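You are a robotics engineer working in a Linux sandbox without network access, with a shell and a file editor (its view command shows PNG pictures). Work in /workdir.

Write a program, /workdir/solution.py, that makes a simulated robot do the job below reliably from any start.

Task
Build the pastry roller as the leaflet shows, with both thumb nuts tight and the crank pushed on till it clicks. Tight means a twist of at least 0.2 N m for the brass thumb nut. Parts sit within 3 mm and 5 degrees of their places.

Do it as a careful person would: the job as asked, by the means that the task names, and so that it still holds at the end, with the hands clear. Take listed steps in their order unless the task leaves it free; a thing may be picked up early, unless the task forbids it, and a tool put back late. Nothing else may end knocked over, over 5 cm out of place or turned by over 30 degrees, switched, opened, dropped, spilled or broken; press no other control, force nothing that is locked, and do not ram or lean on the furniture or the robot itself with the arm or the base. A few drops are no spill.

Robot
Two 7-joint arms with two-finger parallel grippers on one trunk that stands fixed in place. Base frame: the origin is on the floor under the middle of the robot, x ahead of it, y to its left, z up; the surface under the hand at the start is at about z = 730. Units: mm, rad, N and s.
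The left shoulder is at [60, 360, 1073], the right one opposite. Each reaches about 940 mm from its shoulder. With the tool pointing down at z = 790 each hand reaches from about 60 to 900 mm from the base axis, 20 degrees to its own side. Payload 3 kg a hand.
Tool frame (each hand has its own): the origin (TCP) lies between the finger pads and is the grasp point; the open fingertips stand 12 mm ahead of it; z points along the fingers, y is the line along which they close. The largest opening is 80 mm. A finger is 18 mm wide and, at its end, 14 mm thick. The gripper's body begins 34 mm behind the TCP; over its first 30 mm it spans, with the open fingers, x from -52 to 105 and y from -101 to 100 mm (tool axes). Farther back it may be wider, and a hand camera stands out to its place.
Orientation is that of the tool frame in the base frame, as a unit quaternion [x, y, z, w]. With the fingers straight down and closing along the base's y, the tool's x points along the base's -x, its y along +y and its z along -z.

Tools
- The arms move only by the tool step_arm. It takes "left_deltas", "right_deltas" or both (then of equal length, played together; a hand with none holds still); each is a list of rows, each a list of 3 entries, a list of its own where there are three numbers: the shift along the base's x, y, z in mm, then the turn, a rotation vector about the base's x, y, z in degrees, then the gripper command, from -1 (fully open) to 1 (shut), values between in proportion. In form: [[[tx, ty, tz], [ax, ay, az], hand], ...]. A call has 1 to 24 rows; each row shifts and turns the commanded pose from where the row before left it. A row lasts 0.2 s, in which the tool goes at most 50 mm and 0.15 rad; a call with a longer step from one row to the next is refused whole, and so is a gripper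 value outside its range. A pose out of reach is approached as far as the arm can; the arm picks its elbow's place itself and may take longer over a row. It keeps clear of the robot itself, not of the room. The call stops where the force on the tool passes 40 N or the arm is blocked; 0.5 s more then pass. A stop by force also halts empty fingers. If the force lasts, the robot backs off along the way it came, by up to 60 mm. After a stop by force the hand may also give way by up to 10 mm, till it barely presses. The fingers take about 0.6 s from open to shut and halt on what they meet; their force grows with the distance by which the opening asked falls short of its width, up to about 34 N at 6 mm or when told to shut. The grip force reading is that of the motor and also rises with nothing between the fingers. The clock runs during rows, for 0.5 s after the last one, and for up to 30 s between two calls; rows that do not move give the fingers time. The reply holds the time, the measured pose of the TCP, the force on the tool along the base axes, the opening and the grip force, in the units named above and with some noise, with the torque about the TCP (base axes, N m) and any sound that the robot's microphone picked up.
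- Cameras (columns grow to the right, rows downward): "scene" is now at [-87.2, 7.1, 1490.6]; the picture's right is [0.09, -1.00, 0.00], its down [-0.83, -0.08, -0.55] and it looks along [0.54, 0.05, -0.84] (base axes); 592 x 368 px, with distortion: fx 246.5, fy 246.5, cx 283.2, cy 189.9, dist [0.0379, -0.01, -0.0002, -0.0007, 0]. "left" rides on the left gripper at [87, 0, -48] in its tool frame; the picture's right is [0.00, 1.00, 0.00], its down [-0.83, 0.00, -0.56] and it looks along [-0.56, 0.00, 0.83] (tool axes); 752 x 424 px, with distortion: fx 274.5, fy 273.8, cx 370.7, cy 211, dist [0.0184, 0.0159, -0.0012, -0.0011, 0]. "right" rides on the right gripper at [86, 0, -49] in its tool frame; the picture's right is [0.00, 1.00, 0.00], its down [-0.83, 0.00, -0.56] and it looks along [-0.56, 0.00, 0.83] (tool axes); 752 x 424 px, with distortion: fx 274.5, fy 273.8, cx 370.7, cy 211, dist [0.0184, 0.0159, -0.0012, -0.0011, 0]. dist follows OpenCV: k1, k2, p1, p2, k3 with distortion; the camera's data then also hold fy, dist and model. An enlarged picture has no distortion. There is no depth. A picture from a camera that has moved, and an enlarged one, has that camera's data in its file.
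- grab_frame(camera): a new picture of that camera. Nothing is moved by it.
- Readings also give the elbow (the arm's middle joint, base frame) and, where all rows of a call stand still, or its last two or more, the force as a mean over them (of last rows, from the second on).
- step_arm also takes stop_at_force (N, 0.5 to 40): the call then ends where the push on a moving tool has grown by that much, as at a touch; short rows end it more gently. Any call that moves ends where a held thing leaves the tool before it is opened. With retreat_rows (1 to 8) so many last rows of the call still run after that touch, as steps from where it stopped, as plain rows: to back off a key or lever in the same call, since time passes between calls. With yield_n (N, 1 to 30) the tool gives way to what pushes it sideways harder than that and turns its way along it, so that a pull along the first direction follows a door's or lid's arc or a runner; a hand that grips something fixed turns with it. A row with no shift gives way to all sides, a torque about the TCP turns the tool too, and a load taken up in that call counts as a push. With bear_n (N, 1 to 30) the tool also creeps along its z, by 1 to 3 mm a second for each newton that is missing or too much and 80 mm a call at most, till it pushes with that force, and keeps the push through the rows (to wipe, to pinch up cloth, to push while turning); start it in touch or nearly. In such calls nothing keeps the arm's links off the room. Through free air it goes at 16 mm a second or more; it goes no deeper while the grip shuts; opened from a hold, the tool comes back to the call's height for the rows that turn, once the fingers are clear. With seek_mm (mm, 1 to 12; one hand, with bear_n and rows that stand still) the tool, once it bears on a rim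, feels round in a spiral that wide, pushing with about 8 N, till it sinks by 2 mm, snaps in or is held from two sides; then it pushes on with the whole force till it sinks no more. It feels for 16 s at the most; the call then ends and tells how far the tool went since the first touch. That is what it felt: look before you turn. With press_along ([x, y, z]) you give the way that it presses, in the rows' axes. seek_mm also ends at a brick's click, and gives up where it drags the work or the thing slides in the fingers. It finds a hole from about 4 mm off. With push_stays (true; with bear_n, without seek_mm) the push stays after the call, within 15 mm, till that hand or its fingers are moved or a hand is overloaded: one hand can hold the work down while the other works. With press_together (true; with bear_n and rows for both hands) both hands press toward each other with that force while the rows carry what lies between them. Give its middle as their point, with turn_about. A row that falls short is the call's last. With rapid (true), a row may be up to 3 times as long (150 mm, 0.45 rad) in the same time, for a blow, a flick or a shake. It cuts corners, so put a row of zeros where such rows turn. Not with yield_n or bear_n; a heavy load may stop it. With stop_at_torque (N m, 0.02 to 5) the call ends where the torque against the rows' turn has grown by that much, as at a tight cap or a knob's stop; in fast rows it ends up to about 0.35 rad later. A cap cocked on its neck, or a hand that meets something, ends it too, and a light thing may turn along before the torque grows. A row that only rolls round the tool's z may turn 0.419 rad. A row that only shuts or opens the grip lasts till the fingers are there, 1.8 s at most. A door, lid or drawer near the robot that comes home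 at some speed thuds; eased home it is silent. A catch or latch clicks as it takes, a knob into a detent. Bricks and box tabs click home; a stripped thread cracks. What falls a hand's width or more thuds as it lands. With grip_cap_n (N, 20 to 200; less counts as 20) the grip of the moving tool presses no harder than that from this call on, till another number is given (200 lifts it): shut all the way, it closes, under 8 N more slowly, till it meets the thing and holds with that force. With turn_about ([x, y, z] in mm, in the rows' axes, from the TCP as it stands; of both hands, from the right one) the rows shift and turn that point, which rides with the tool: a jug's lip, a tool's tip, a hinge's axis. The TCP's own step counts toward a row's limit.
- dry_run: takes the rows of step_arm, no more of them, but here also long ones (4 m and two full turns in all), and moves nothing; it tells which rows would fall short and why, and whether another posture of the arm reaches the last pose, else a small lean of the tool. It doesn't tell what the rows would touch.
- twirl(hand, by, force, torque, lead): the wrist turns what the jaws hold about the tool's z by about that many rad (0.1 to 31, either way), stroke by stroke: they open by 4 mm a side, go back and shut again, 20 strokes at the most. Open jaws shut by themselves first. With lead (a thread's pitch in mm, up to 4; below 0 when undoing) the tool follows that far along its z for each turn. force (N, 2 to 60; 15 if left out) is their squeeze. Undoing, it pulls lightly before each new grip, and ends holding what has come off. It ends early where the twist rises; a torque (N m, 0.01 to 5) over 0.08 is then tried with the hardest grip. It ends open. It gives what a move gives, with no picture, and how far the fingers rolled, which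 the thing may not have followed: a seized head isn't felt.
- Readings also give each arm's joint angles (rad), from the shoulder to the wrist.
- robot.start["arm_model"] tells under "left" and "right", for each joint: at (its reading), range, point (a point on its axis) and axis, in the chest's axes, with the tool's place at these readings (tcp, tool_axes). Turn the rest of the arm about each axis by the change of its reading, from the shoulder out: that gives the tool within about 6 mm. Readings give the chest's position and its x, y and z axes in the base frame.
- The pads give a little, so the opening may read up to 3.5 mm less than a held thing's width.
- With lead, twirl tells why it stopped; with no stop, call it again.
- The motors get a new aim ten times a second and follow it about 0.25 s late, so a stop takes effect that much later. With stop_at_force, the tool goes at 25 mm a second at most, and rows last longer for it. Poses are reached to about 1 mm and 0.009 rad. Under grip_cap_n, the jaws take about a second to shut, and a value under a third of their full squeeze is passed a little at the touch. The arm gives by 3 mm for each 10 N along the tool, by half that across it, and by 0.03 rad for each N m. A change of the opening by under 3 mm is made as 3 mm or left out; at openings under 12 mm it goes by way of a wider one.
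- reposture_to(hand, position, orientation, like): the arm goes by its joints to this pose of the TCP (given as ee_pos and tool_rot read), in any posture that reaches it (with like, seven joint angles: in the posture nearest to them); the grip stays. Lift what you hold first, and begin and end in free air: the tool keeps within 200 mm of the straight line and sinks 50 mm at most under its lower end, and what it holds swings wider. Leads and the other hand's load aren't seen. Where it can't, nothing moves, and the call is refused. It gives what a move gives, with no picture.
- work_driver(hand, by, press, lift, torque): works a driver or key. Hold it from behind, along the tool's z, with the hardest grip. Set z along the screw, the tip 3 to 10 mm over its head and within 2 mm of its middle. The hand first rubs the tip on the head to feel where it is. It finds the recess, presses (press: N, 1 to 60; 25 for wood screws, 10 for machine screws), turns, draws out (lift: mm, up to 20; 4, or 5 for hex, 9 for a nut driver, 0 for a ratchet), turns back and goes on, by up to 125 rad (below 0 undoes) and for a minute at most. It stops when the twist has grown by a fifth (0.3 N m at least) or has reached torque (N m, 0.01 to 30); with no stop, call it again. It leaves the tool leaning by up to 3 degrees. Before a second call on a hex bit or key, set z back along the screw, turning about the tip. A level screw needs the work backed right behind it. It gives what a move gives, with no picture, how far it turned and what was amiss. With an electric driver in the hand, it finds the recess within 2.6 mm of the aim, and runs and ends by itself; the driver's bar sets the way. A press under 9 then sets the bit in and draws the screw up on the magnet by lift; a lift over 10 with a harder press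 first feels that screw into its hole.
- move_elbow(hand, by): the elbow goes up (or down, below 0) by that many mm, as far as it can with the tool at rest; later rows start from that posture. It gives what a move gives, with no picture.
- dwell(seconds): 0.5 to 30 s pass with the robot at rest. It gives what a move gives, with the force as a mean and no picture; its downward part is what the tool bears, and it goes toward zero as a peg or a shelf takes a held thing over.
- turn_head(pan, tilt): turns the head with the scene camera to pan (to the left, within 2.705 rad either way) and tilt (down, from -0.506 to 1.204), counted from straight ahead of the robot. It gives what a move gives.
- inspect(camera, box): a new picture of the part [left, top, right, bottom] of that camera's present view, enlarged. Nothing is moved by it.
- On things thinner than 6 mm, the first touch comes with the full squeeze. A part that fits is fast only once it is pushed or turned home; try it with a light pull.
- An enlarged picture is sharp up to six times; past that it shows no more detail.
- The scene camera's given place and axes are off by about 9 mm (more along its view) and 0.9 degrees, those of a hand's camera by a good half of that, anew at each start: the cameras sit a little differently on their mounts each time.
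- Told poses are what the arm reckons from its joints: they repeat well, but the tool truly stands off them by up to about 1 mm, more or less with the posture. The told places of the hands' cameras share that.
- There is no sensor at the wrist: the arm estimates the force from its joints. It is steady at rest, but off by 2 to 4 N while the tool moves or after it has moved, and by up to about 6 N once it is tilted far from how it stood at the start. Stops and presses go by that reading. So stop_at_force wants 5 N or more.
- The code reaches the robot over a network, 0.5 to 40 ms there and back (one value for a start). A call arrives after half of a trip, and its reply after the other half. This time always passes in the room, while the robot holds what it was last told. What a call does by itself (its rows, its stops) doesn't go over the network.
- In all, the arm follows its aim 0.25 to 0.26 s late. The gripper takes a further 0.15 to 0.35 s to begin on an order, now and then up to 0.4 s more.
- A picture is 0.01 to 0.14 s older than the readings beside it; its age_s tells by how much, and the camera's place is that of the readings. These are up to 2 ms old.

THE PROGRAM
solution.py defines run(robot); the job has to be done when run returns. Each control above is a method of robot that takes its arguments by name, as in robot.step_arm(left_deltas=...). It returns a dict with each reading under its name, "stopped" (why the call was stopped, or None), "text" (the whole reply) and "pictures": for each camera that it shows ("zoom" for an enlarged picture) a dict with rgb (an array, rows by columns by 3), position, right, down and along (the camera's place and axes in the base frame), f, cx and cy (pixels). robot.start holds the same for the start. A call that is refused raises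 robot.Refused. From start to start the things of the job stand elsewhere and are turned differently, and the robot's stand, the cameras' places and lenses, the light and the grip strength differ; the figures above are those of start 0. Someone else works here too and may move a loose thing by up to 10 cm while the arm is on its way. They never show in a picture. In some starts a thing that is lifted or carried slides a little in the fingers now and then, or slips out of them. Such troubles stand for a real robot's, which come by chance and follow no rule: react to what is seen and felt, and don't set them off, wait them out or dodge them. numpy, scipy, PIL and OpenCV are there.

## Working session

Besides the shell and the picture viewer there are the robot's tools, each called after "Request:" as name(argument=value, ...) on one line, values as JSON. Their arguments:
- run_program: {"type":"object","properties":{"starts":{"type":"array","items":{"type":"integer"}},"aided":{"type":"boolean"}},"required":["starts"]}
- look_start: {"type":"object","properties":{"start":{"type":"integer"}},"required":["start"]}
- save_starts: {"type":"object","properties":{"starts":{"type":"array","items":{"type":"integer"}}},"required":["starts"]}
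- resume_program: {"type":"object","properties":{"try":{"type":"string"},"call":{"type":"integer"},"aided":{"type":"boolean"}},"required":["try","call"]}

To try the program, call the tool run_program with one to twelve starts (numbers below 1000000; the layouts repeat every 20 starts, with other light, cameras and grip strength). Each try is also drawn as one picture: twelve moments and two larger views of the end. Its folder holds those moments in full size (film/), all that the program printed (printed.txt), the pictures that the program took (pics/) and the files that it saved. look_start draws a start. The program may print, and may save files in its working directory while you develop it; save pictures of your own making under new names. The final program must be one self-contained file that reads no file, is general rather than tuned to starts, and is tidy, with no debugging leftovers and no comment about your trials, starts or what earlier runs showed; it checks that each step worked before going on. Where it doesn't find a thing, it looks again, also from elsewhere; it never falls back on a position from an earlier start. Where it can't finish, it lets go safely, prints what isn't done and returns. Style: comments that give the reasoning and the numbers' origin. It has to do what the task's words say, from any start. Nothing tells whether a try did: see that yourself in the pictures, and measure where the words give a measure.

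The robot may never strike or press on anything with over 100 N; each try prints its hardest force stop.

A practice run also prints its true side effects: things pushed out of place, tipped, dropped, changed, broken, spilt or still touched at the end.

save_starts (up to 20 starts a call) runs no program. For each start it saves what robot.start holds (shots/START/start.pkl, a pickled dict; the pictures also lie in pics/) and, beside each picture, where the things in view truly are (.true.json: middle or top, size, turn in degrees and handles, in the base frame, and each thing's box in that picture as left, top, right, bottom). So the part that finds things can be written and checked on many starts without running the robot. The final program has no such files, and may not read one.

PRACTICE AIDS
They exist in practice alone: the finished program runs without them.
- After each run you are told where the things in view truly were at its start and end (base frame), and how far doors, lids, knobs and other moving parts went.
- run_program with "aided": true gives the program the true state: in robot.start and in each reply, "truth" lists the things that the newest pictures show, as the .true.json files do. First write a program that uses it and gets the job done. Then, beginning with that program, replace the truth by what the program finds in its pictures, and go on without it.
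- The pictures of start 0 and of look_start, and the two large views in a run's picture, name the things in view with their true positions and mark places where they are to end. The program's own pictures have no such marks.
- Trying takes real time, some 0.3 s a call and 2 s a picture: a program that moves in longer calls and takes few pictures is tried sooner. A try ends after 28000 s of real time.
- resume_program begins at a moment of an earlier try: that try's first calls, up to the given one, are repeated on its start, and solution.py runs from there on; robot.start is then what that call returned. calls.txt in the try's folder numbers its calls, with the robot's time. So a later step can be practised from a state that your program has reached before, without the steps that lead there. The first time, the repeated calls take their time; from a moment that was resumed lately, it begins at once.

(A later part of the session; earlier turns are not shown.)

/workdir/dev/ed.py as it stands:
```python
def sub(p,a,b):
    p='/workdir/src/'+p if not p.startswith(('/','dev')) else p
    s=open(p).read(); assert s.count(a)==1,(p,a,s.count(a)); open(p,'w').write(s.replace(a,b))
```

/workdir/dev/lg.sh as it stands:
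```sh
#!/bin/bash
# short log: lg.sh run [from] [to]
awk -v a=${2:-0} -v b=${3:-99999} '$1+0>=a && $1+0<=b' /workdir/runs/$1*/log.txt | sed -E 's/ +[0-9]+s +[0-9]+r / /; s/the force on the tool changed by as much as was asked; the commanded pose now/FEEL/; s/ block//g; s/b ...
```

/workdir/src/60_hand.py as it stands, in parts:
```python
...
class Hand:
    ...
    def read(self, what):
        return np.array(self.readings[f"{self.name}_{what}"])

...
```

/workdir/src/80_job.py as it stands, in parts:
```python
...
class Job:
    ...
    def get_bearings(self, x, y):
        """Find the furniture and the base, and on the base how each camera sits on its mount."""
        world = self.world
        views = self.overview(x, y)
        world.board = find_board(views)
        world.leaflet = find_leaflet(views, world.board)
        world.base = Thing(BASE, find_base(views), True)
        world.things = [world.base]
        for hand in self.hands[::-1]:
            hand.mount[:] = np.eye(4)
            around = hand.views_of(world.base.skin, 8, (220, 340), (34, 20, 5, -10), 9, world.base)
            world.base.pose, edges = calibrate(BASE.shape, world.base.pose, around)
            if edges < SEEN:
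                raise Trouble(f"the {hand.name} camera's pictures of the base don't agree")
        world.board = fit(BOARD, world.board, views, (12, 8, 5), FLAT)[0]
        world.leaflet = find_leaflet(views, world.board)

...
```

Request:
run_program(starts=[40,44,22,25,27,28,29,30,32,36,37,39])

```text
start 40: the simulator could not run this start; take another

start 44: the simulator could not run this start; take another

start 22: the program crashed; ended at 190 s after 98 calls; force stops 0; side effects: none; picture: runs/025_start22/film.png
truly, at the start (base frame, mm): bronze seat block middle [637.0, -223.0, 752.0], turned -79.0 degrees; bronze seat block middle [331.0, -295.0, 752.0], turned -44.0 degrees; white spacer block middle [597.0, -370.0, 759.0], turned -73.0 degrees; white spacer block middle [372.0, -54.0, 759.0], turned -67.0 degrees; black cover block middle [494.0, -136.0, 751.0], turned 122.0 degrees; black cover block middle [489.0, -452.0, 743.0], turned -151.0 degrees; wooden roller middle [611.0, 262.0, 758.0], turned -180.0 degrees; steel drive roller middle [521.0, 251.0, 758.0], turned 180.0 degrees; red top plate middle [388.0, 304.0, 750.0], turned -127.0 degrees; brass thumb nut middle [601.0, -125.0, 748.0], turned 128.0 degrees; brass thumb nut middle [396.0, -134.0, 748.0], turned -29.0 degrees; roller crank middle [422.0, -341.0, 749.0], turned 0.0 degrees; roller leaflet middle [805.0, 45.0, 863.0], turned -88.0 degrees; roller base middle [525.0, 7.0, 806.0], turned -90.0 degrees; green prep board middle [495.0, -13.0, 737.0], turned -90.0 degrees
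truly, at the end (base frame, mm): bronze seat block middle [525.0, -63.0, 768.0], turned 90.0 degrees; bronze seat block middle [331.0, -295.0, 752.0], turned -44.0 degrees; white spacer block middle [372.0, -54.0, 759.0], turned -67.0 degrees; black cover block middle [494.0, -136.0, 751.0], turned 123.0 degrees; black cover block middle [489.0, -452.0, 743.0], turned -151.0 degrees; wooden roller middle [611.0, 262.0, 758.0], turned -180.0 degrees; steel drive roller middle [521.0, 252.0, 758.0], turned 180.0 degrees; red top plate middle [388.0, 304.0, 750.0], turned -127.0 degrees; brass thumb nut middle [601.0, -125.0, 748.0], turned 128.0 degrees; brass thumb nut middle [396.0, -134.0, 748.0], turned -29.0 degrees; roller crank middle [422.0, -341.0, 749.0], turned 0.0 degrees; roller base middle [524.0, 7.0, 806.0], turned -90.0 degrees; green prep board middle [495.0, -13.0, 737.0], turned -90.0 degrees; roller leaflet middle [805.0, 45.0, 863.0], turned -88.0 degrees
Traceback (most recent call last):
  File "solution.py", line 1907, in run
    try: _run(real)
         ~~~~^^^^^^
  File "solution.py", line 1797, in run
    job.build()
    ~~~~~~~~~^^
  File "solution.py", line 1768, in build
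    self.advance(todo)
    ~~~~~~~~~~~~^^^^^^
  File "solution.py", line 1837, in g
    try: r = f(*a, **k)
             ~^^^^^^^^^
  File "solution.py", line 1748, in advance
    if not self.confirm(way.hand, way.step):
           ~~~~~~~~~~~~^^^^^^^^^^^^^^^^^^^^
  File "solution.py", line 1837, in g
    try: r = f(*a, **k)
             ~^^^^^^^^^
  File "solution.py", line 1625, in confirm
    for near in (True, False)[np.linalg.norm((hand.pose - place)[:3, 3]) > 170:]:
                ~~~~~~~~~~~~~^^^^^^^^^^^^^^^^^^^^^^^^^^^^^^^^^^^^^^^^^^^^^^^^^^^
TypeError: slice indices must be integers or None or have an __index__ method

start 25: the program crashed; ended at 316 s after 164 calls; force stops 0; side effects: none; picture: runs/025_start25/film.png
truly, at the start (base frame, mm): bronze seat block middle [443.0, 18.0, 752.0], turned 179.0 degrees; bronze seat block middle [372.0, -116.0, 752.0], turned 40.0 degrees; white spacer block middle [654.0, -293.0, 759.0], turned -127.0 degrees; white spacer block middle [627.0, -111.0, 759.0], turned 142.0 degrees; black cover block middle [337.0, 69.0, 751.0], turned 132.0 degrees; black cover block middle [598.0, -377.0, 749.0], turned 25.0 degrees; wooden roller middle [611.0, 312.0, 758.0], turned 180.0 degrees; steel drive roller middle [521.0, 301.0, 758.0], turned 180.0 degrees; red top plate middle [340.0, 235.0, 750.0], turned 103.0 degrees; brass thumb nut middle [513.0, -407.0, 740.0], turned -39.0 degrees; brass thumb nut middle [357.0, -245.0, 748.0], turned -85.0 degrees; roller crank middle [421.0, -291.0, 749.0], turned 0.0 degrees; roller base middle [525.0, 57.0, 806.0], turned -90.0 degrees; green prep board middle [495.0, 37.0, 737.0], turned -90.0 degrees; roller leaflet middle [806.0, 46.0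, 863.0], turned -94.0 degrees
truly, at the end (base frame, mm): bronze seat block middle [443.0, 18.0, 752.0], turned 179.0 degrees; bronze seat block middle [525.0, -13.0, 768.0], turned 90.0 degrees; white spacer block middle [654.0, -293.0, 759.0], turned -127.0 degrees; white spacer block middle [627.0, -111.0, 759.0], turned 142.0 degrees; black cover block middle [337.0, 69.0, 751.0], turned 132.0 degrees; black cover block middle [598.0, -377.0, 749.0], turned 25.0 degrees; wooden roller middle [611.0, 312.0, 758.0], turned 180.0 degrees; steel drive roller middle [521.0, 301.0, 758.0], turned 180.0 degrees; red top plate middle [340.0, 235.0, 750.0], turned 103.0 degrees; brass thumb nut middle [513.0, -407.0, 740.0], turned -39.0 degrees; brass thumb nut middle [357.0, -245.0, 748.0], turned -85.0 degrees; roller crank middle [421.0, -291.0, 749.0], turned 0.0 degrees; roller base middle [525.0, 57.0, 806.0], turned -90.0 degrees; green prep board middle [495.0, 37.0, 737.0], turned -90.0 degrees; roller leaflet middle [806.0, 46.0, 863.0], turned -94.0 degrees
Trying again: the bronze seat block doesn't lie as it did.
Trying again: the bronze seat block isn't where it was.
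Traceback (most recent call last):
  File "solution.py", line 1907, in run
    try: _run(real)
         ~~~~^^^^^^
  File "solution.py", line 1797, in run
    job.build()
    ~~~~~~~~~^^
  File "solution.py", line 1768, in build
    self.advance(todo)
    ~~~~~~~~~~~~^^^^^^
  File "solution.py", line 1837, in g
    try: r = f(*a, **k)
             ~^^^^^^^^^
  File "solution.py", line 1748, in advance
    if not self.confirm(way.hand, way.step):
           ~~~~~~~~~~~~^^^^^^^^^^^^^^^^^^^^
  File "solution.py", line 1837, in g
    try: r = f(*a, **k)
             ~^^^^^^^^^
  File "solution.py", line 1625, in confirm
    for near in (True, False)[np.linalg.norm((hand.pose - place)[:3, 3]) > 170:]:
                ~~~~~~~~~~~~~^^^^^^^^^^^^^^^^^^^^^^^^^^^^^^^^^^^^^^^^^^^^^^^^^^^
TypeError: slice indices must be integers or None or have an __index__ method

start 27: the program crashed; ended at 184 s after 97 calls; force stops 0; side effects: none; picture: runs/025_start27/film.png
truly, at the start (base frame, mm): bronze seat block middle [517.0, -449.0, 752.0], turned 20.0 degrees; bronze seat block middle [392.0, -360.0, 752.0], turned -7.0 degrees; white spacer block middle [302.0, 25.0, 759.0], turned 54.0 degrees; white spacer block middle [429.0, -255.0, 759.0], turned -158.0 degrees; black cover block middle [267.0, -453.0, 751.0], turned 76.0 degrees; black cover block middle [518.0, -58.0, 751.0], turned 31.0 degrees; wooden roller middle [511.0, 212.0, 758.0], turned 180.0 degrees; steel drive roller middle [421.0, 201.0, 758.0], turned 180.0 degrees; red top plate middle [298.0, 164.0, 750.0], turned 46.0 degrees; brass thumb nut middle [320.0, -224.0, 748.0], turned 72.0 degrees; brass thumb nut middle [235.0, -183.0, 748.0], turned 42.0 degrees; roller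 crank middle [321.0, -391.0, 749.0], turned 0.0 degrees; roller base middle [425.0, -43.0, 806.0], turned -90.0 degrees; green prep board middle [395.0, -63.0, 737.0], turned -90.0 degrees; roller leaflet middle [729.0, -44.0, 863.0], turned -96.0 degrees
truly, at the end (base frame, mm): bronze seat block middle [425.0, 27.0, 768.0], turned 90.0 degrees; bronze seat block middle [392.0, -360.0, 752.0], turned -7.0 degrees; white spacer block middle [302.0, 25.0, 759.0], turned 54.0 degrees; white spacer block middle [429.0, -255.0, 759.0], turned -158.0 degrees; black cover block middle [267.0, -453.0, 751.0], turned 76.0 degrees; black cover block middle [518.0, -58.0, 751.0], turned 31.0 degrees; wooden roller middle [511.0, 212.0, 758.0], turned 180.0 degrees; steel drive roller middle [421.0, 201.0, 758.0], turned 180.0 degrees; red top plate middle [298.0, 164.0, 750.0], turned 46.0 degrees; brass thumb nut middle [320.0, -224.0, 748.0], turned 72.0 degrees; brass thumb nut middle [235.0, -183.0, 748.0], turned 42.0 degrees; roller crank middle [321.0, -391.0, 749.0], turned 0.0 degrees; roller base middle [425.0, -43.0, 806.0], turned -90.0 degrees; green prep board middle [395.0, -63.0, 737.0], turned -90.0 degrees; roller leaflet middle [729.0, -44.0, 863.0], turned -96.0 degrees
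Traceback (most recent call last):
  File "solution.py", line 1907, in run
    try: _run(real)
         ~~~~^^^^^^
  File "solution.py", line 1797, in run
    job.build()
    ~~~~~~~~~^^
  File "solution.py", line 1768, in build
    self.advance(todo)
    ~~~~~~~~~~~~^^^^^^
  File "solution.py", line 1837, in g
    try: r = f(*a, **k)
             ~^^^^^^^^^
  File "solution.py", line 1748, in advance
    if not self.confirm(way.hand, way.step):
           ~~~~~~~~~~~~^^^^^^^^^^^^^^^^^^^^
  File "solution.py", line 1837, in g
    try: r = f(*a, **k)
             ~^^^^^^^^^
  File "solution.py", line 1625, in confirm
    for near in (True, False)[np.linalg.norm((hand.pose - place)[:3, 3]) > 170:]:
                ~~~~~~~~~~~~~^^^^^^^^^^^^^^^^^^^^^^^^^^^^^^^^^^^^^^^^^^^^^^^^^^^
TypeError: slice indices must be integers or None or have an __index__ method

start 28: the simulator could not run this start; take another

start 29: the program crashed; ended at 189 s after 99 calls; force stops 0; side effects: none; picture: runs/025_start29/film.png
truly, at the start (base frame, mm): bronze seat block middle [564.0, -208.0, 752.0], turned -150.0 degrees; bronze seat block middle [821.0, -264.0, 751.0], turned -131.0 degrees; white spacer block middle [780.0, -40.0, 759.0], turned 76.0 degrees; white spacer block middle [500.0, -122.0, 759.0], turned -156.0 degrees; black cover block middle [677.0, -74.0, 751.0], turned -58.0 degrees; black cover block middle [722.0, -369.0, 750.0], turned 53.0 degrees; wooden roller middle [761.0, 312.0, 758.0], turned 180.0 degrees; steel drive roller middle [671.0, 301.0, 758.0], turned 180.0 degrees; red top plate middle [548.0, 36.0, 750.0], turned -83.0 degrees; brass thumb nut middle [489.0, -297.0, 748.0], turned -92.0 degrees; brass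 thumb nut middle [836.0, -342.0, 743.0], turned 93.0 degrees; roller crank middle [571.0, -291.0, 749.0], turned 0.0 degrees; roller base middle [675.0, 57.0, 806.0], turned -90.0 degrees; green prep board middle [645.0, 37.0, 737.0], turned -90.0 degrees
truly, at the end (base frame, mm): bronze seat block middle [676.0, -14.0, 768.0], turned -90.0 degrees; bronze seat block middle [821.0, -264.0, 751.0], turned -131.0 degrees; white spacer block middle [780.0, -40.0, 759.0], turned 76.0 degrees; white spacer block middle [500.0, -122.0, 759.0], turned -156.0 degrees; black cover block middle [677.0, -74.0, 751.0], turned -58.0 degrees; black cover block middle [722.0, -369.0, 750.0], turned 53.0 degrees; wooden roller middle [761.0, 312.0, 758.0], turned 180.0 degrees; steel drive roller middle [671.0, 301.0, 758.0], turned 180.0 degrees; red top plate middle [548.0, 36.0, 750.0], turned -83.0 degrees; brass thumb nut middle [489.0, -297.0, 748.0], turned -92.0 degrees; brass thumb nut middle [836.0, -342.0, 743.0], turned 93.0 degrees; roller crank middle [571.0, -291.0, 749.0], turned 0.0 degrees; roller base middle [675.0, 57.0, 806.0], turned -90.0 degrees; green prep board middle [645.0, 37.0, 737.0], turned -90.0 degrees; roller leaflet middle [965.0, 31.0, 863.0], turned -81.0 degrees
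Traceback (most recent call last):
  File "solution.py", line 1907, in run
    try: _run(real)
         ~~~~^^^^^^
  File "solution.py", line 1797, in run
    job.build()
    ~~~~~~~~~^^
  File "solution.py", line 1768, in build
    self.advance(todo)
    ~~~~~~~~~~~~^^^^^^
  File "solution.py", line 1837, in g
    try: r = f(*a, **k)
             ~^^^^^^^^^
  File "solution.py", line 1748, in advance
    if not self.confirm(way.hand, way.step):
           ~~~~~~~~~~~~^^^^^^^^^^^^^^^^^^^^
  File "solution.py", line 1837, in g
    try: r = f(*a, **k)
             ~^^^^^^^^^
  File "solution.py", line 1625, in confirm
    for near in (True, False)[np.linalg.norm((hand.pose - place)[:3, 3]) > 170:]:
                ~~~~~~~~~~~~~^^^^^^^^^^^^^^^^^^^^^^^^^^^^^^^^^^^^^^^^^^^^^^^^^^^
TypeError: slice indices must be integers or None or have an __index__ method

start 30: the program crashed; ended at 178 s after 100 calls; force stops 0; side effects: none; picture: runs/025_start30/film.png
truly, at the start (base frame, mm): bronze seat block middle [469.0, 39.0, 752.0], turned -1.0 degrees; bronze seat block middle [485.0, -211.0, 752.0], turned -67.0 degrees; white spacer block middle [655.0, -200.0, 759.0], turned -4.0 degrees; white spacer block middle [398.0, -231.0, 759.0], turned 98.0 degrees; black cover block middle [563.0, -107.0, 751.0], turned -102.0 degrees; black cover block middle [575.0, -309.0, 751.0], turned 101.0 degrees; wooden roller middle [661.0, 312.0, 758.0], turned 180.0 degrees; steel drive roller middle [571.0, 301.0, 758.0], turned 180.0 degrees; red top plate middle [389.0, 179.0, 750.0], turned -80.0 degrees; brass thumb nut middle [391.0, -317.0, 748.0], turned 11.0 degrees; brass thumb nut middle [357.0, -171.0, 743.0], turned -90.0 degrees;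 roller crank middle [471.0, -291.0, 749.0], turned 0.0 degrees; roller base middle [575.0, 57.0, 806.0], turned -90.0 degrees; green prep board middle [545.0, 37.0, 737.0], turned -90.0 degrees; roller leaflet middle [863.0, 130.0, 863.0], turned -90.0 degrees
truly, at the end (base frame, mm): bronze seat block middle [469.0, 39.0, 752.0], turned -1.0 degrees; bronze seat block middle [575.0, -13.0, 768.0], turned 91.0 degrees; white spacer block middle [655.0, -200.0, 759.0], turned -4.0 degrees; white spacer block middle [398.0, -231.0, 759.0], turned 98.0 degrees; black cover block middle [563.0, -107.0, 751.0], turned -102.0 degrees; black cover block middle [575.0, -309.0, 751.0], turned 101.0 degrees; wooden roller middle [661.0, 312.0, 758.0], turned 180.0 degrees; steel drive roller middle [571.0, 301.0, 758.0], turned 180.0 degrees; red top plate middle [389.0, 179.0, 750.0], turned -80.0 degrees; brass thumb nut middle [391.0, -317.0, 748.0], turned 11.0 degrees; brass thumb nut middle [357.0, -171.0, 743.0], turned -90.0 degrees; roller crank middle [471.0, -291.0, 749.0], turned 0.0 degrees; roller base middle [575.0, 57.0, 806.0], turned -90.0 degrees; green prep board middle [545.0, 37.0, 737.0], turned -90.0 degrees; roller leaflet middle [863.0, 130.0, 863.0], turned -90.0 degrees
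Traceback (most recent call last):
  File "solution.py", line 1907, in run
    try: _run(real)
         ~~~~^^^^^^
  File "solution.py", line 1797, in run
    job.build()
    ~~~~~~~~~^^
  File "solution.py", line 1768, in build
    self.advance(todo)
    ~~~~~~~~~~~~^^^^^^
  File "solution.py", line 1837, in g
    try: r = f(*a, **k)
             ~^^^^^^^^^
  File "solution.py", line 1748, in advance
    if not self.confirm(way.hand, way.step):
           ~~~~~~~~~~~~^^^^^^^^^^^^^^^^^^^^
  File "solution.py", line 1837, in g
    try: r = f(*a, **k)
             ~^^^^^^^^^
  File "solution.py", line 1625, in confirm
    for near in (True, False)[np.linalg.norm((hand.pose - place)[:3, 3]) > 170:]:
                ~~~~~~~~~~~~~^^^^^^^^^^^^^^^^^^^^^^^^^^^^^^^^^^^^^^^^^^^^^^^^^^^
TypeError: slice indices must be integers or None or have an __index__ method

start 32: the program crashed; ended at 189 s after 104 calls; force stops 0; side effects: none; picture: runs/025_start32/film.png
truly, at the start (base frame, mm): bronze seat block middle [456.0, -246.0, 752.0], turned -101.0 degrees; bronze seat block middle [287.0, -116.0, 752.0], turned 82.0 degrees; white spacer block middle [513.0, -409.0, 751.0], turned 88.0 degrees; white spacer block middle [266.0, -50.0, 759.0], turned -164.0 degrees; black cover block middle [361.0, -161.0, 751.0], turned 111.0 degrees; black cover block middle [204.0, -121.0, 739.0], turned 173.0 degrees; wooden roller middle [511.0, 312.0, 758.0], turned -180.0 degrees; steel drive roller middle [421.0, 301.0, 758.0], turned 180.0 degrees; red top plate middle [253.0, 223.0, 750.0], turned -101.0 degrees; brass thumb nut middle [241.0, -227.0, 748.0], turned 170.0 degrees; brass thumb nut middle [530.0, -36.0, 748.0], turned -135.0 degrees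; roller crank middle [322.0, -291.0, 749.0], turned 0.0 degrees; roller leaflet middle [714.0, 22.0, 863.0], turned -93.0 degrees; roller base middle [425.0, 57.0, 806.0], turned -90.0 degrees; green prep board middle [395.0, 37.0, 737.0], turned -90.0 degrees
truly, at the end (base frame, mm): bronze seat block middle [424.0, 127.0, 768.0], turned 90.0 degrees; bronze seat block middle [287.0, -116.0, 752.0], turned 82.0 degrees; white spacer block middle [266.0, -50.0, 759.0], turned -164.0 degrees; black cover block middle [361.0, -161.0, 751.0], turned 111.0 degrees; black cover block middle [204.0, -121.0, 739.0], turned 173.0 degrees; wooden roller middle [511.0, 312.0, 758.0], turned -180.0 degrees; steel drive roller middle [421.0, 302.0, 758.0], turned 180.0 degrees; red top plate middle [253.0, 223.0, 750.0], turned -101.0 degrees; brass thumb nut middle [241.0, -227.0, 748.0], turned 170.0 degrees; brass thumb nut middle [530.0, -36.0, 748.0], turned -135.0 degrees; roller crank middle [321.0, -291.0, 749.0], turned 0.0 degrees; roller base middle [425.0, 57.0, 806.0], turned -90.0 degrees; green prep board middle [395.0, 37.0, 737.0], turned -90.0 degrees; roller leaflet middle [714.0, 22.0, 863.0], turned -93.0 degrees
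Traceback (most recent call last):
  File "solution.py", line 1907, in run
    try: _run(real)
         ~~~~^^^^^^
  File "solution.py", line 1797, in run
    job.build()
    ~~~~~~~~~^^
  File "solution.py", line 1768, in build
    self.advance(todo)
    ~~~~~~~~~~~~^^^^^^
  File "solution.py", line 1837, in g
    try: r = f(*a, **k)
             ~^^^^^^^^^
  File "solution.py", line 1748, in advance
    if not self.confirm(way.hand, way.step):
           ~~~~~~~~~~~~^^^^^^^^^^^^^^^^^^^^
  File "solution.py", line 1837, in g
    try: r = f(*a, **k)
             ~^^^^^^^^^
  File "solution.py", line 1625, in confirm
    for near in (True, False)[np.linalg.norm((hand.pose - place)[:3, 3]) > 170:]:
                ~~~~~~~~~~~~~^^^^^^^^^^^^^^^^^^^^^^^^^^^^^^^^^^^^^^^^^^^^^^^^^^^
TypeError: slice indices must be integers or None or have an __index__ method

start 36: the program crashed; ended at 192 s after 104 calls; force stops 0; side effects: none; picture: runs/025_start36/film.png
truly, at the start (base frame, mm): bronze seat block middle [587.0, -446.0, 744.0], turned 172.0 degrees; bronze seat block middle [314.0, -141.0, 752.0], turned -157.0 degrees; white spacer block middle [261.0, -286.0, 756.0], turned 48.0 degrees; white spacer block middle [353.0, -437.0, 755.0], turned -166.0 degrees; black cover block middle [375.0, 84.0, 751.0], turned -37.0 degrees; black cover block middle [484.0, -139.0, 751.0], turned -169.0 degrees; wooden roller middle [561.0, 262.0, 758.0], turned 180.0 degrees; steel drive roller middle [471.0, 251.0, 758.0], turned 180.0 degrees; red top plate middle [349.0, 193.0, 750.0], turned 28.0 degrees; brass thumb nut middle [546.0, -276.0, 748.0], turned 32.0 degrees; brass thumb nut middle [415.0, -262.0, 748.0], turned 113.0 degrees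; roller crank middle [371.0, -341.0, 749.0], turned 0.0 degrees; roller leaflet middle [760.0, 16.0, 863.0], turned -89.0 degrees; roller base middle [475.0, 7.0, 806.0], turned -90.0 degrees; green prep board middle [445.0, -13.0, 737.0], turned -90.0 degrees
truly, at the end (base frame, mm): bronze seat block middle [587.0, -446.0, 744.0], turned 172.0 degrees; bronze seat block middle [476.0, -63.0, 768.0], turned 90.0 degrees; white spacer block middle [261.0, -286.0, 756.0], turned 48.0 degrees; white spacer block middle [353.0, -437.0, 755.0], turned -166.0 degrees; black cover block middle [375.0, 84.0, 751.0], turned -37.0 degrees; black cover block middle [484.0, -139.0, 751.0], turned -169.0 degrees; wooden roller middle [561.0, 262.0, 758.0], turned 180.0 degrees; steel drive roller middle [471.0, 251.0, 758.0], turned 180.0 degrees; red top plate middle [349.0, 193.0, 750.0], turned 28.0 degrees; brass thumb nut middle [546.0, -276.0, 748.0], turned 32.0 degrees; brass thumb nut middle [415.0, -262.0, 748.0], turned 113.0 degrees; roller crank middle [371.0, -341.0, 749.0], turned 0.0 degrees; roller base middle [475.0, 7.0, 806.0], turned -90.0 degrees; green prep board middle [445.0, -13.0, 737.0], turned -90.0 degrees; roller leaflet middle [760.0, 16.0, 863.0], turned -89.0 degrees
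Traceback (most recent call last):
  File "solution.py", line 1907, in run
    try: _run(real)
         ~~~~^^^^^^
  File "solution.py", line 1797, in run
    job.build()
    ~~~~~~~~~^^
  File "solution.py", line 1768, in build
    self.advance(todo)
    ~~~~~~~~~~~~^^^^^^
  File "solution.py", line 1837, in g
    try: r = f(*a, **k)
             ~^^^^^^^^^
  File "solution.py", line 1748, in advance
    if not self.confirm(way.hand, way.step):
           ~~~~~~~~~~~~^^^^^^^^^^^^^^^^^^^^
  File "solution.py", line 1837, in g
    try: r = f(*a, **k)
             ~^^^^^^^^^
  File "solution.py", line 1625, in confirm
    for near in (True, False)[np.linalg.norm((hand.pose - place)[:3, 3]) > 170:]:
                ~~~~~~~~~~~~~^^^^^^^^^^^^^^^^^^^^^^^^^^^^^^^^^^^^^^^^^^^^^^^^^^^
TypeError: slice indices must be integers or None or have an __index__ method

start 37: the program crashed; ended at 167 s after 95 calls; force stops 0; side effects: none; picture: runs/025_start37/film.png
truly, at the start (base frame, mm): bronze seat block middle [234.0, -308.0, 752.0], turned -27.0 degrees; bronze seat block middle [513.0, -168.0, 752.0], turned 106.0 degrees; white spacer block middle [383.0, -480.0, 756.0], turned -48.0 degrees; white spacer block middle [522.0, -81.0, 759.0], turned 180.0 degrees; black cover block middle [506.0, -253.0, 751.0], turned 73.0 degrees; black cover block middle [429.0, -184.0, 751.0], turned 5.0 degrees; wooden roller middle [511.0, 212.0, 758.0], turned -180.0 degrees; steel drive roller middle [421.0, 201.0, 758.0], turned 180.0 degrees; red top plate middle [299.0, 253.0, 750.0], turned 165.0 degrees; brass thumb nut middle [346.0, -261.0, 748.0], turned -85.0 degrees; brass thumb nut middle [559.0, -356.0, 748.0], turned -66.0 degrees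; roller crank middle [322.0, -391.0, 749.0], turned 0.0 degrees; roller leaflet middle [721.0, -20.0, 863.0], turned -80.0 degrees; roller base middle [425.0, -43.0, 806.0], turned -90.0 degrees; green prep board middle [395.0, -63.0, 737.0], turned -90.0 degrees
truly, at the end (base frame, mm): bronze seat block middle [234.0, -308.0, 752.0], turned -26.0 degrees; bronze seat block middle [425.0, 27.0, 768.0], turned 90.0 degrees; white spacer block middle [522.0, -81.0, 759.0], turned -180.0 degrees; black cover block middle [506.0, -253.0, 751.0], turned 73.0 degrees; black cover block middle [429.0, -184.0, 751.0], turned 5.0 degrees; wooden roller middle [511.0, 212.0, 758.0], turned -180.0 degrees; steel drive roller middle [421.0, 202.0, 758.0], turned 180.0 degrees; red top plate middle [299.0, 253.0, 750.0], turned 165.0 degrees; brass thumb nut middle [346.0, -261.0, 748.0], turned -85.0 degrees; brass thumb nut middle [559.0, -356.0, 748.0], turned -66.0 degrees; roller base middle [425.0, -43.0, 806.0], turned -90.0 degrees; green prep board middle [395.0, -63.0, 737.0], turned -90.0 degrees; roller leaflet middle [721.0, -20.0, 863.0], turned -80.0 degrees
Traceback (most recent call last):
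  File "solution.py", line 1907, in run
    try: _run(real)
         ~~~~^^^^^^
  File "solution.py", line 1797, in run
    job.build()
    ~~~~~~~~~^^
  File "solution.py", line 1768, in build
    self.advance(todo)
    ~~~~~~~~~~~~^^^^^^
  File "solution.py", line 1837, in g
    try: r = f(*a, **k)
             ~^^^^^^^^^
  File "solution.py", line 1748, in advance
    if not self.confirm(way.hand, way.step):
           ~~~~~~~~~~~~^^^^^^^^^^^^^^^^^^^^
  File "solution.py", line 1837, in g
    try: r = f(*a, **k)
             ~^^^^^^^^^
  File "solution.py", line 1625, in confirm
    for near in (True, False)[np.linalg.norm((hand.pose - place)[:3, 3]) > 170:]:
                ~~~~~~~~~~~~~^^^^^^^^^^^^^^^^^^^^^^^^^^^^^^^^^^^^^^^^^^^^^^^^^^^
TypeError: slice indices must be integers or None or have an __index__ method

start 39: the program crashed; ended at 183 s after 101 calls; force stops 0; side effects: none; picture: runs/025_start39/film.png
truly, at the start (base frame, mm): bronze seat block middle [482.0, -76.0, 752.0], turned -139.0 degrees; bronze seat block middle [526.0, -446.0, 739.0], turned -66.0 degrees; white spacer block middle [412.0, -263.0, 756.0], turned -135.0 degrees; white spacer block middle [722.0, -391.0, 759.0], turned -79.0 degrees; black cover block middle [432.0, -158.0, 751.0], turned 18.0 degrees; black cover block middle [726.0, -196.0, 751.0], turned -118.0 degrees; wooden roller middle [711.0, 262.0, 758.0], turned -180.0 degrees; steel drive roller middle [621.0, 251.0, 758.0], turned 180.0 degrees; red top plate middle [422.0, 264.0, 750.0], turned 93.0 degrees; brass thumb nut middle [561.0, -143.0, 748.0], turned 144.0 degrees; brass thumb nut middle [600.0, -344.0, 748.0], turned -26.0 degrees; roller crank middle [522.0, -341.0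, 749.0], turned 0.0 degrees; roller base middle [625.0, 7.0, 806.0], turned -90.0 degrees; green prep board middle [595.0, -13.0, 737.0], turned -90.0 degrees; roller leaflet middle [899.0, 14.0, 863.0], turned -87.0 degrees
truly, at the end (base frame, mm): bronze seat block middle [625.0, -63.0, 768.0], turned 90.0 degrees; bronze seat block middle [526.0, -446.0, 739.0], turned -66.0 degrees; white spacer block middle [412.0, -263.0, 756.0], turned -135.0 degrees; white spacer block middle [722.0, -391.0, 759.0], turned -79.0 degrees; black cover block middle [432.0, -158.0, 751.0], turned 18.0 degrees; black cover block middle [726.0, -196.0, 751.0], turned -118.0 degrees; wooden roller middle [711.0, 262.0, 758.0], turned -180.0 degrees; steel drive roller middle [621.0, 251.0, 758.0], turned 180.0 degrees; red top plate middle [422.0, 264.0, 750.0], turned 93.0 degrees; brass thumb nut middle [561.0, -143.0, 748.0], turned 144.0 degrees; brass thumb nut middle [600.0, -344.0, 748.0], turned -26.0 degrees; roller crank middle [521.0, -341.0, 749.0], turned 0.0 degrees; roller base middle [625.0, 7.0, 806.0], turned -90.0 degrees; green prep board middle [595.0, -13.0, 737.0], turned -90.0 degrees; roller leaflet middle [899.0, 14.0, 863.0], turned -87.0 degrees; blue prep board middle [680.0, -12.0, 474.0], turned -90.0 degrees
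Traceback (most recent call last):
  File "solution.py", line 1907, in run
    try: _run(real)
         ~~~~^^^^^^
  File "solution.py", line 1797, in run
    job.build()
    ~~~~~~~~~^^
  File "solution.py", line 1768, in build
    self.advance(todo)
    ~~~~~~~~~~~~^^^^^^
  File "solution.py", line 1837, in g
    try: r = f(*a, **k)
             ~^^^^^^^^^
  File "solution.py", line 1748, in advance
    if not self.confirm(way.hand, way.step):
           ~~~~~~~~~~~~^^^^^^^^^^^^^^^^^^^^
  File "solution.py", line 1837, in g
    try: r = f(*a, **k)
             ~^^^^^^^^^
  File "solution.py", line 1625, in confirm
    for near in (True, False)[np.linalg.norm((hand.pose - place)[:3, 3]) > 170:]:
                ~~~~~~~~~~~~~^^^^^^^^^^^^^^^^^^^^^^^^^^^^^^^^^^^^^^^^^^^^^^^^^^^
TypeError: slice indices must be integers or None or have an __index__ method
```

```bash
cd /workdir && python - <<'E'
exec(open('dev/ed.py').read())
sub('80_job.py','''        for near in (True, False)[np.linalg.norm((hand.pose - place)[:3, 3]) > 170:]:''','''        for near in (True, False) if np.linalg.norm((hand.pose - place)[:3, 3]) < 170 else (False,):''')
E
for s in 22 25 27 29 30 32 36 37 39; do echo "== $s"; W=420 bash dev/lg.sh 025_start$s | grep "calibrate\|survey\|TROUBLE\|locate\|slide_in\|\* " | sed 's/calibrate/cal/; s/yaw.*edges/e/' | cut -c1-400 | tr '\n' '|' ; echo; done
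```

```text
== 22
 30 cal [524.3 6.4 738.] e 0.66| 48 cal [524.7 7.8 738.] e 0.64| 70 survey wooden [611 263 758]; steel [520 263 757]; top pl [387 305 738]; crank [395 -309 749]; bronze [637 -223 752]; bronze [331 -295 752]; white [597 -370 758]; white [372 -55 759]; black [488 -452 743]; black [494 -137 751]; thumb [396 -135 748]; thumb [602 -126 749] tilt 180| 77 locate bronze [637.1 -223.6 751.3] tilt 0 edges 0.80 [73, 77]| 93 * step_arm right stopped in row 15 (right hand): FEEL [525.7 -62.7 895.6] [-0.2 0.4 0.6] | 94 * step_arm right stopped in row 4 (right hand): it sank and bears again, or is held from two sides; the commanded pose is now t [524.5 -62.9 826.1] [1.8 0.8 0.3] | 96 slide_in True miss [61.1 1.5 1.5] F [-0.2 0.2 -1.7]|
== 25
 30 cal [524. 56.8 738.] e 0.63| 51 cal [526.2 57.9 738.] e 0.60| 72 survey wooden [612 313 758]; steel [523 313 756]; top pl [341 236 738]; crank [392 -258 749]; bronze [442 18 752]; bronze [371 -116 752]; white [653 -293 760]; white [626 -111 759]; black [597 -376 749] tilt 11; black [338 69 751]; thumb [513 -406 740]; thumb [356 -245 748]| 80 locate bronze [373.4 -115.5 752.5] tilt 0 edges 0.73 [76, 80]| 85 !! TROUBLE in take the bronze doesn't lie as it did| 94 locate bronze [382.3 -107.1 747.] tilt 90 edges 0.08 [90, 94]| 94 !! TROUBLE in examine the bronze isn't where it was| 135 survey wooden [612 313 758]; steel [519 313 758]; top pl [341 236 739]; crank [393 -258 748]; bronze [444 19 751]; bronze [391 -51 752]; white [653 -293 759]; white [626 -111 759]; black [338 70 752]; black [597 -377 748] tilt 10; thumb [356 -245 748]; thumb [513 -407 740]| 144 locate bronze [393.4 -50. 752.6] tilt 0 edges 0.75 [140, 144]| 162 slide_in True miss [61.1 0.7 0.3] F [-1.5 -1.3 -2.1]|
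== 27
 29 cal [424.1 -42.8 738.] e 0.65| 47 cal [425.6 -43.1 738.] e 0.65| 69 survey wooden [512 212 758]; steel [422 212 757]; top pl [299 164 738]; crank [293 -358 749]; bronze [391 -360 752]; bronze [516 -449 752]; white [303 25 759]; white [428 -255 759]; black [266 -453 751]; black [518 -58 751]; thumb [319 -224 748]; thumb [234 -183 748]| 76 locate bronze [516.2 -448.8 751.8] tilt 0 edges 0.79 [72, 76]| 95 slide_in True miss [60.4 0.6 0.6] F [0.8 1.5 -0.4]|
== 29
 29 cal [675.5 56.9 738.] e 0.68| 51 cal [674. 57.2 738.] e 0.63| 74 survey wooden [760 312 758]; steel [670 312 758]; top pl [549 36 738]; crank [546 -258 749]; bronze [565 -208 752]; bronze [822 -264 751] tilt 16; white [501 -122 759]; white [781 -40 758]; black [678 -74 751]; black [723 -369 750] tilt 17; thumb [490 -297 748]; thumb [840 -342 740] tilt 180| 81 locate bronze [564.9 -208.2 752.] tilt 0 edges 0.83 [77, 81]| 97 slide_in True miss [60.2 0.7 0.3] F [1.9 2.4 1.4]|
== 30
 29 cal [574.7 56.2 738.] e 0.56| 51 cal [575.4 58.5 738.] e 0.58| 72 survey wooden [661 313 758]; top pl [390 180 737]; crank [444 -260 750]; bronze [469 38 752]; bronze [483 -214 751]; white [654 -201 760]; white [397 -232 758]; black [574 -309 752]; thumb [390 -318 749]; black [564 -109 749]; thumb [355 -174 742] tilt 90; steel [571 313 758]| 79 locate bronze [484.7 -211.4 752.5] tilt 0 edges 0.74 [75, 79]| 95 * step_arm right stopped in row 15 (right hand): FEEL [577. -12.8 897.3] [-1.2 -0.9 -0.2] | 96 * step_arm right stopped in row 4 (right hand): it sank and bears again, or is held from two sides; the commanded pose is now t [576.3 -13.2 839.4] [-0.5 -0.9 -0.9] | 98 slide_in True miss [60.6 1. 0.7] F [-0.3 -0.5 -1.2]|
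== 32
 32 cal [425.1 56.1 738.] e 0.65| 53 cal [424.5 57.6 738.] e 0.61| 75 survey wooden [511 313 758]; steel [421 313 758]; top pl [253 224 738]; crank [293 -260 750]; bronze [287 -117 750]; bronze [456 -247 751]; white [265 -51 757]; white [513 -410 750]; black [361 -162 751]; thumb [530 -37 748]; thumb [241 -228 747]| 82 locate bronze [455.7 -246.8 753.] tilt 0 edges 0.62 [78, 82]| 102 slide_in True miss [61.1 0.3 0.4] F [3.2 1.4 -0.3]|
== 36
 32 cal [475.5 7.4 738.] e 0.64| 55 cal [474.2 6.4 738.] e 0.67| 76 survey wooden [561 261 758]; steel [470 262 757]; top pl [348 192 738]; crank [345 -308 749]; bronze [588 -445 743]; bronze [315 -141 752]; white [354 -437 755] tilt 9; white [262 -286 755] tilt 13; black [374 83 751]; black [485 -139 750]; thumb [547 -276 748]; thumb [416 -262 748]| 84 locate bronze [313.5 -141.6 751.5] tilt 0 edges 0.73 [80, 84]| 102 slide_in True miss [62.5 0.9 0.2] F [-0.5 -1.3 -2.5]|
== 37
 29 cal [424. -43.3 738.] e 0.61| 47 cal [424.9 -42.7 738.] e 0.67| 69 survey wooden [512 212 758]; steel [421 212 758]; top pl [300 254 738]; crank [292 -358 749]; bronze [512 -168 752]; bronze [233 -309 752]; white [521 -81 759]; white [382 -480 756] tilt 12; black [428 -184 751]; black [505 -253 751]; thumb [558 -356 748]; thumb [345 -261 748]| 76 locate bronze [512. -168.2 751.9] tilt 0 edges 0.72 [72, 76]| 92 * step_arm right stopped in row 23 (right hand): FEEL [423.7 26.2 844.] [2.3 1.7 -0.8] | 93 slide_in True miss [65.9 0.7 0.3] F [2.3 1.7 -0.8]|
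== 39
 30 cal [623.2 8.2 738.] e 0.70| 51 cal [625.4 6.4 738.] e 0.63| 73 survey wooden [712 261 758]; crank [492 -308 750]; bronze [525 -444 739] tilt 90; bronze [481 -75 752]; white [411 -261 757] tilt 13; white [721 -390 759]; black [725 -194 751]; black [431 -157 751]; thumb [560 -142 748]; thumb [599 -342 748]; top pl [427 265 742] tilt 13; steel [621 262 758]| 80 locate bronze [480.6 -74.6 752.] tilt 0 edges 0.73 [76, 80]| 99 slide_in True miss [63.1 0.3 0.2] F [2.6 -1. 1.]|
```

```bash
cd /workdir && ls && wc -l src/*.py && ls dev && ls -d runs/* 2>/dev/null | tail -5
```

```text
dev
pics
runs
shots
solution.py
src
start0
  206 src/10_geometry.py
  160 src/20_things.py
  192 src/30_fit.py
  204 src/40_find.py
  102 src/45_world.py
   75 src/50_arm.py
  313 src/60_hand.py
  188 src/70_plan.py
  352 src/80_job.py
 1792 total
build.py
cal.pkl
data.py
ed.py
h0.py
h1.py
ikfit.py
layouts.py
lg.sh
measure.py
mk.sh
mock.py
mont.py
shapefit.py
shapes2.py
t_arm.py
t_col.py
t_find.py
t_parts.py
t_plan.py
t_show.py
t_why.py
tr.py
util.py
x_collect.py
x_log.py
runs/025_start36
runs/025_start37
runs/025_start39
runs/025_start40
runs/025_start44
```

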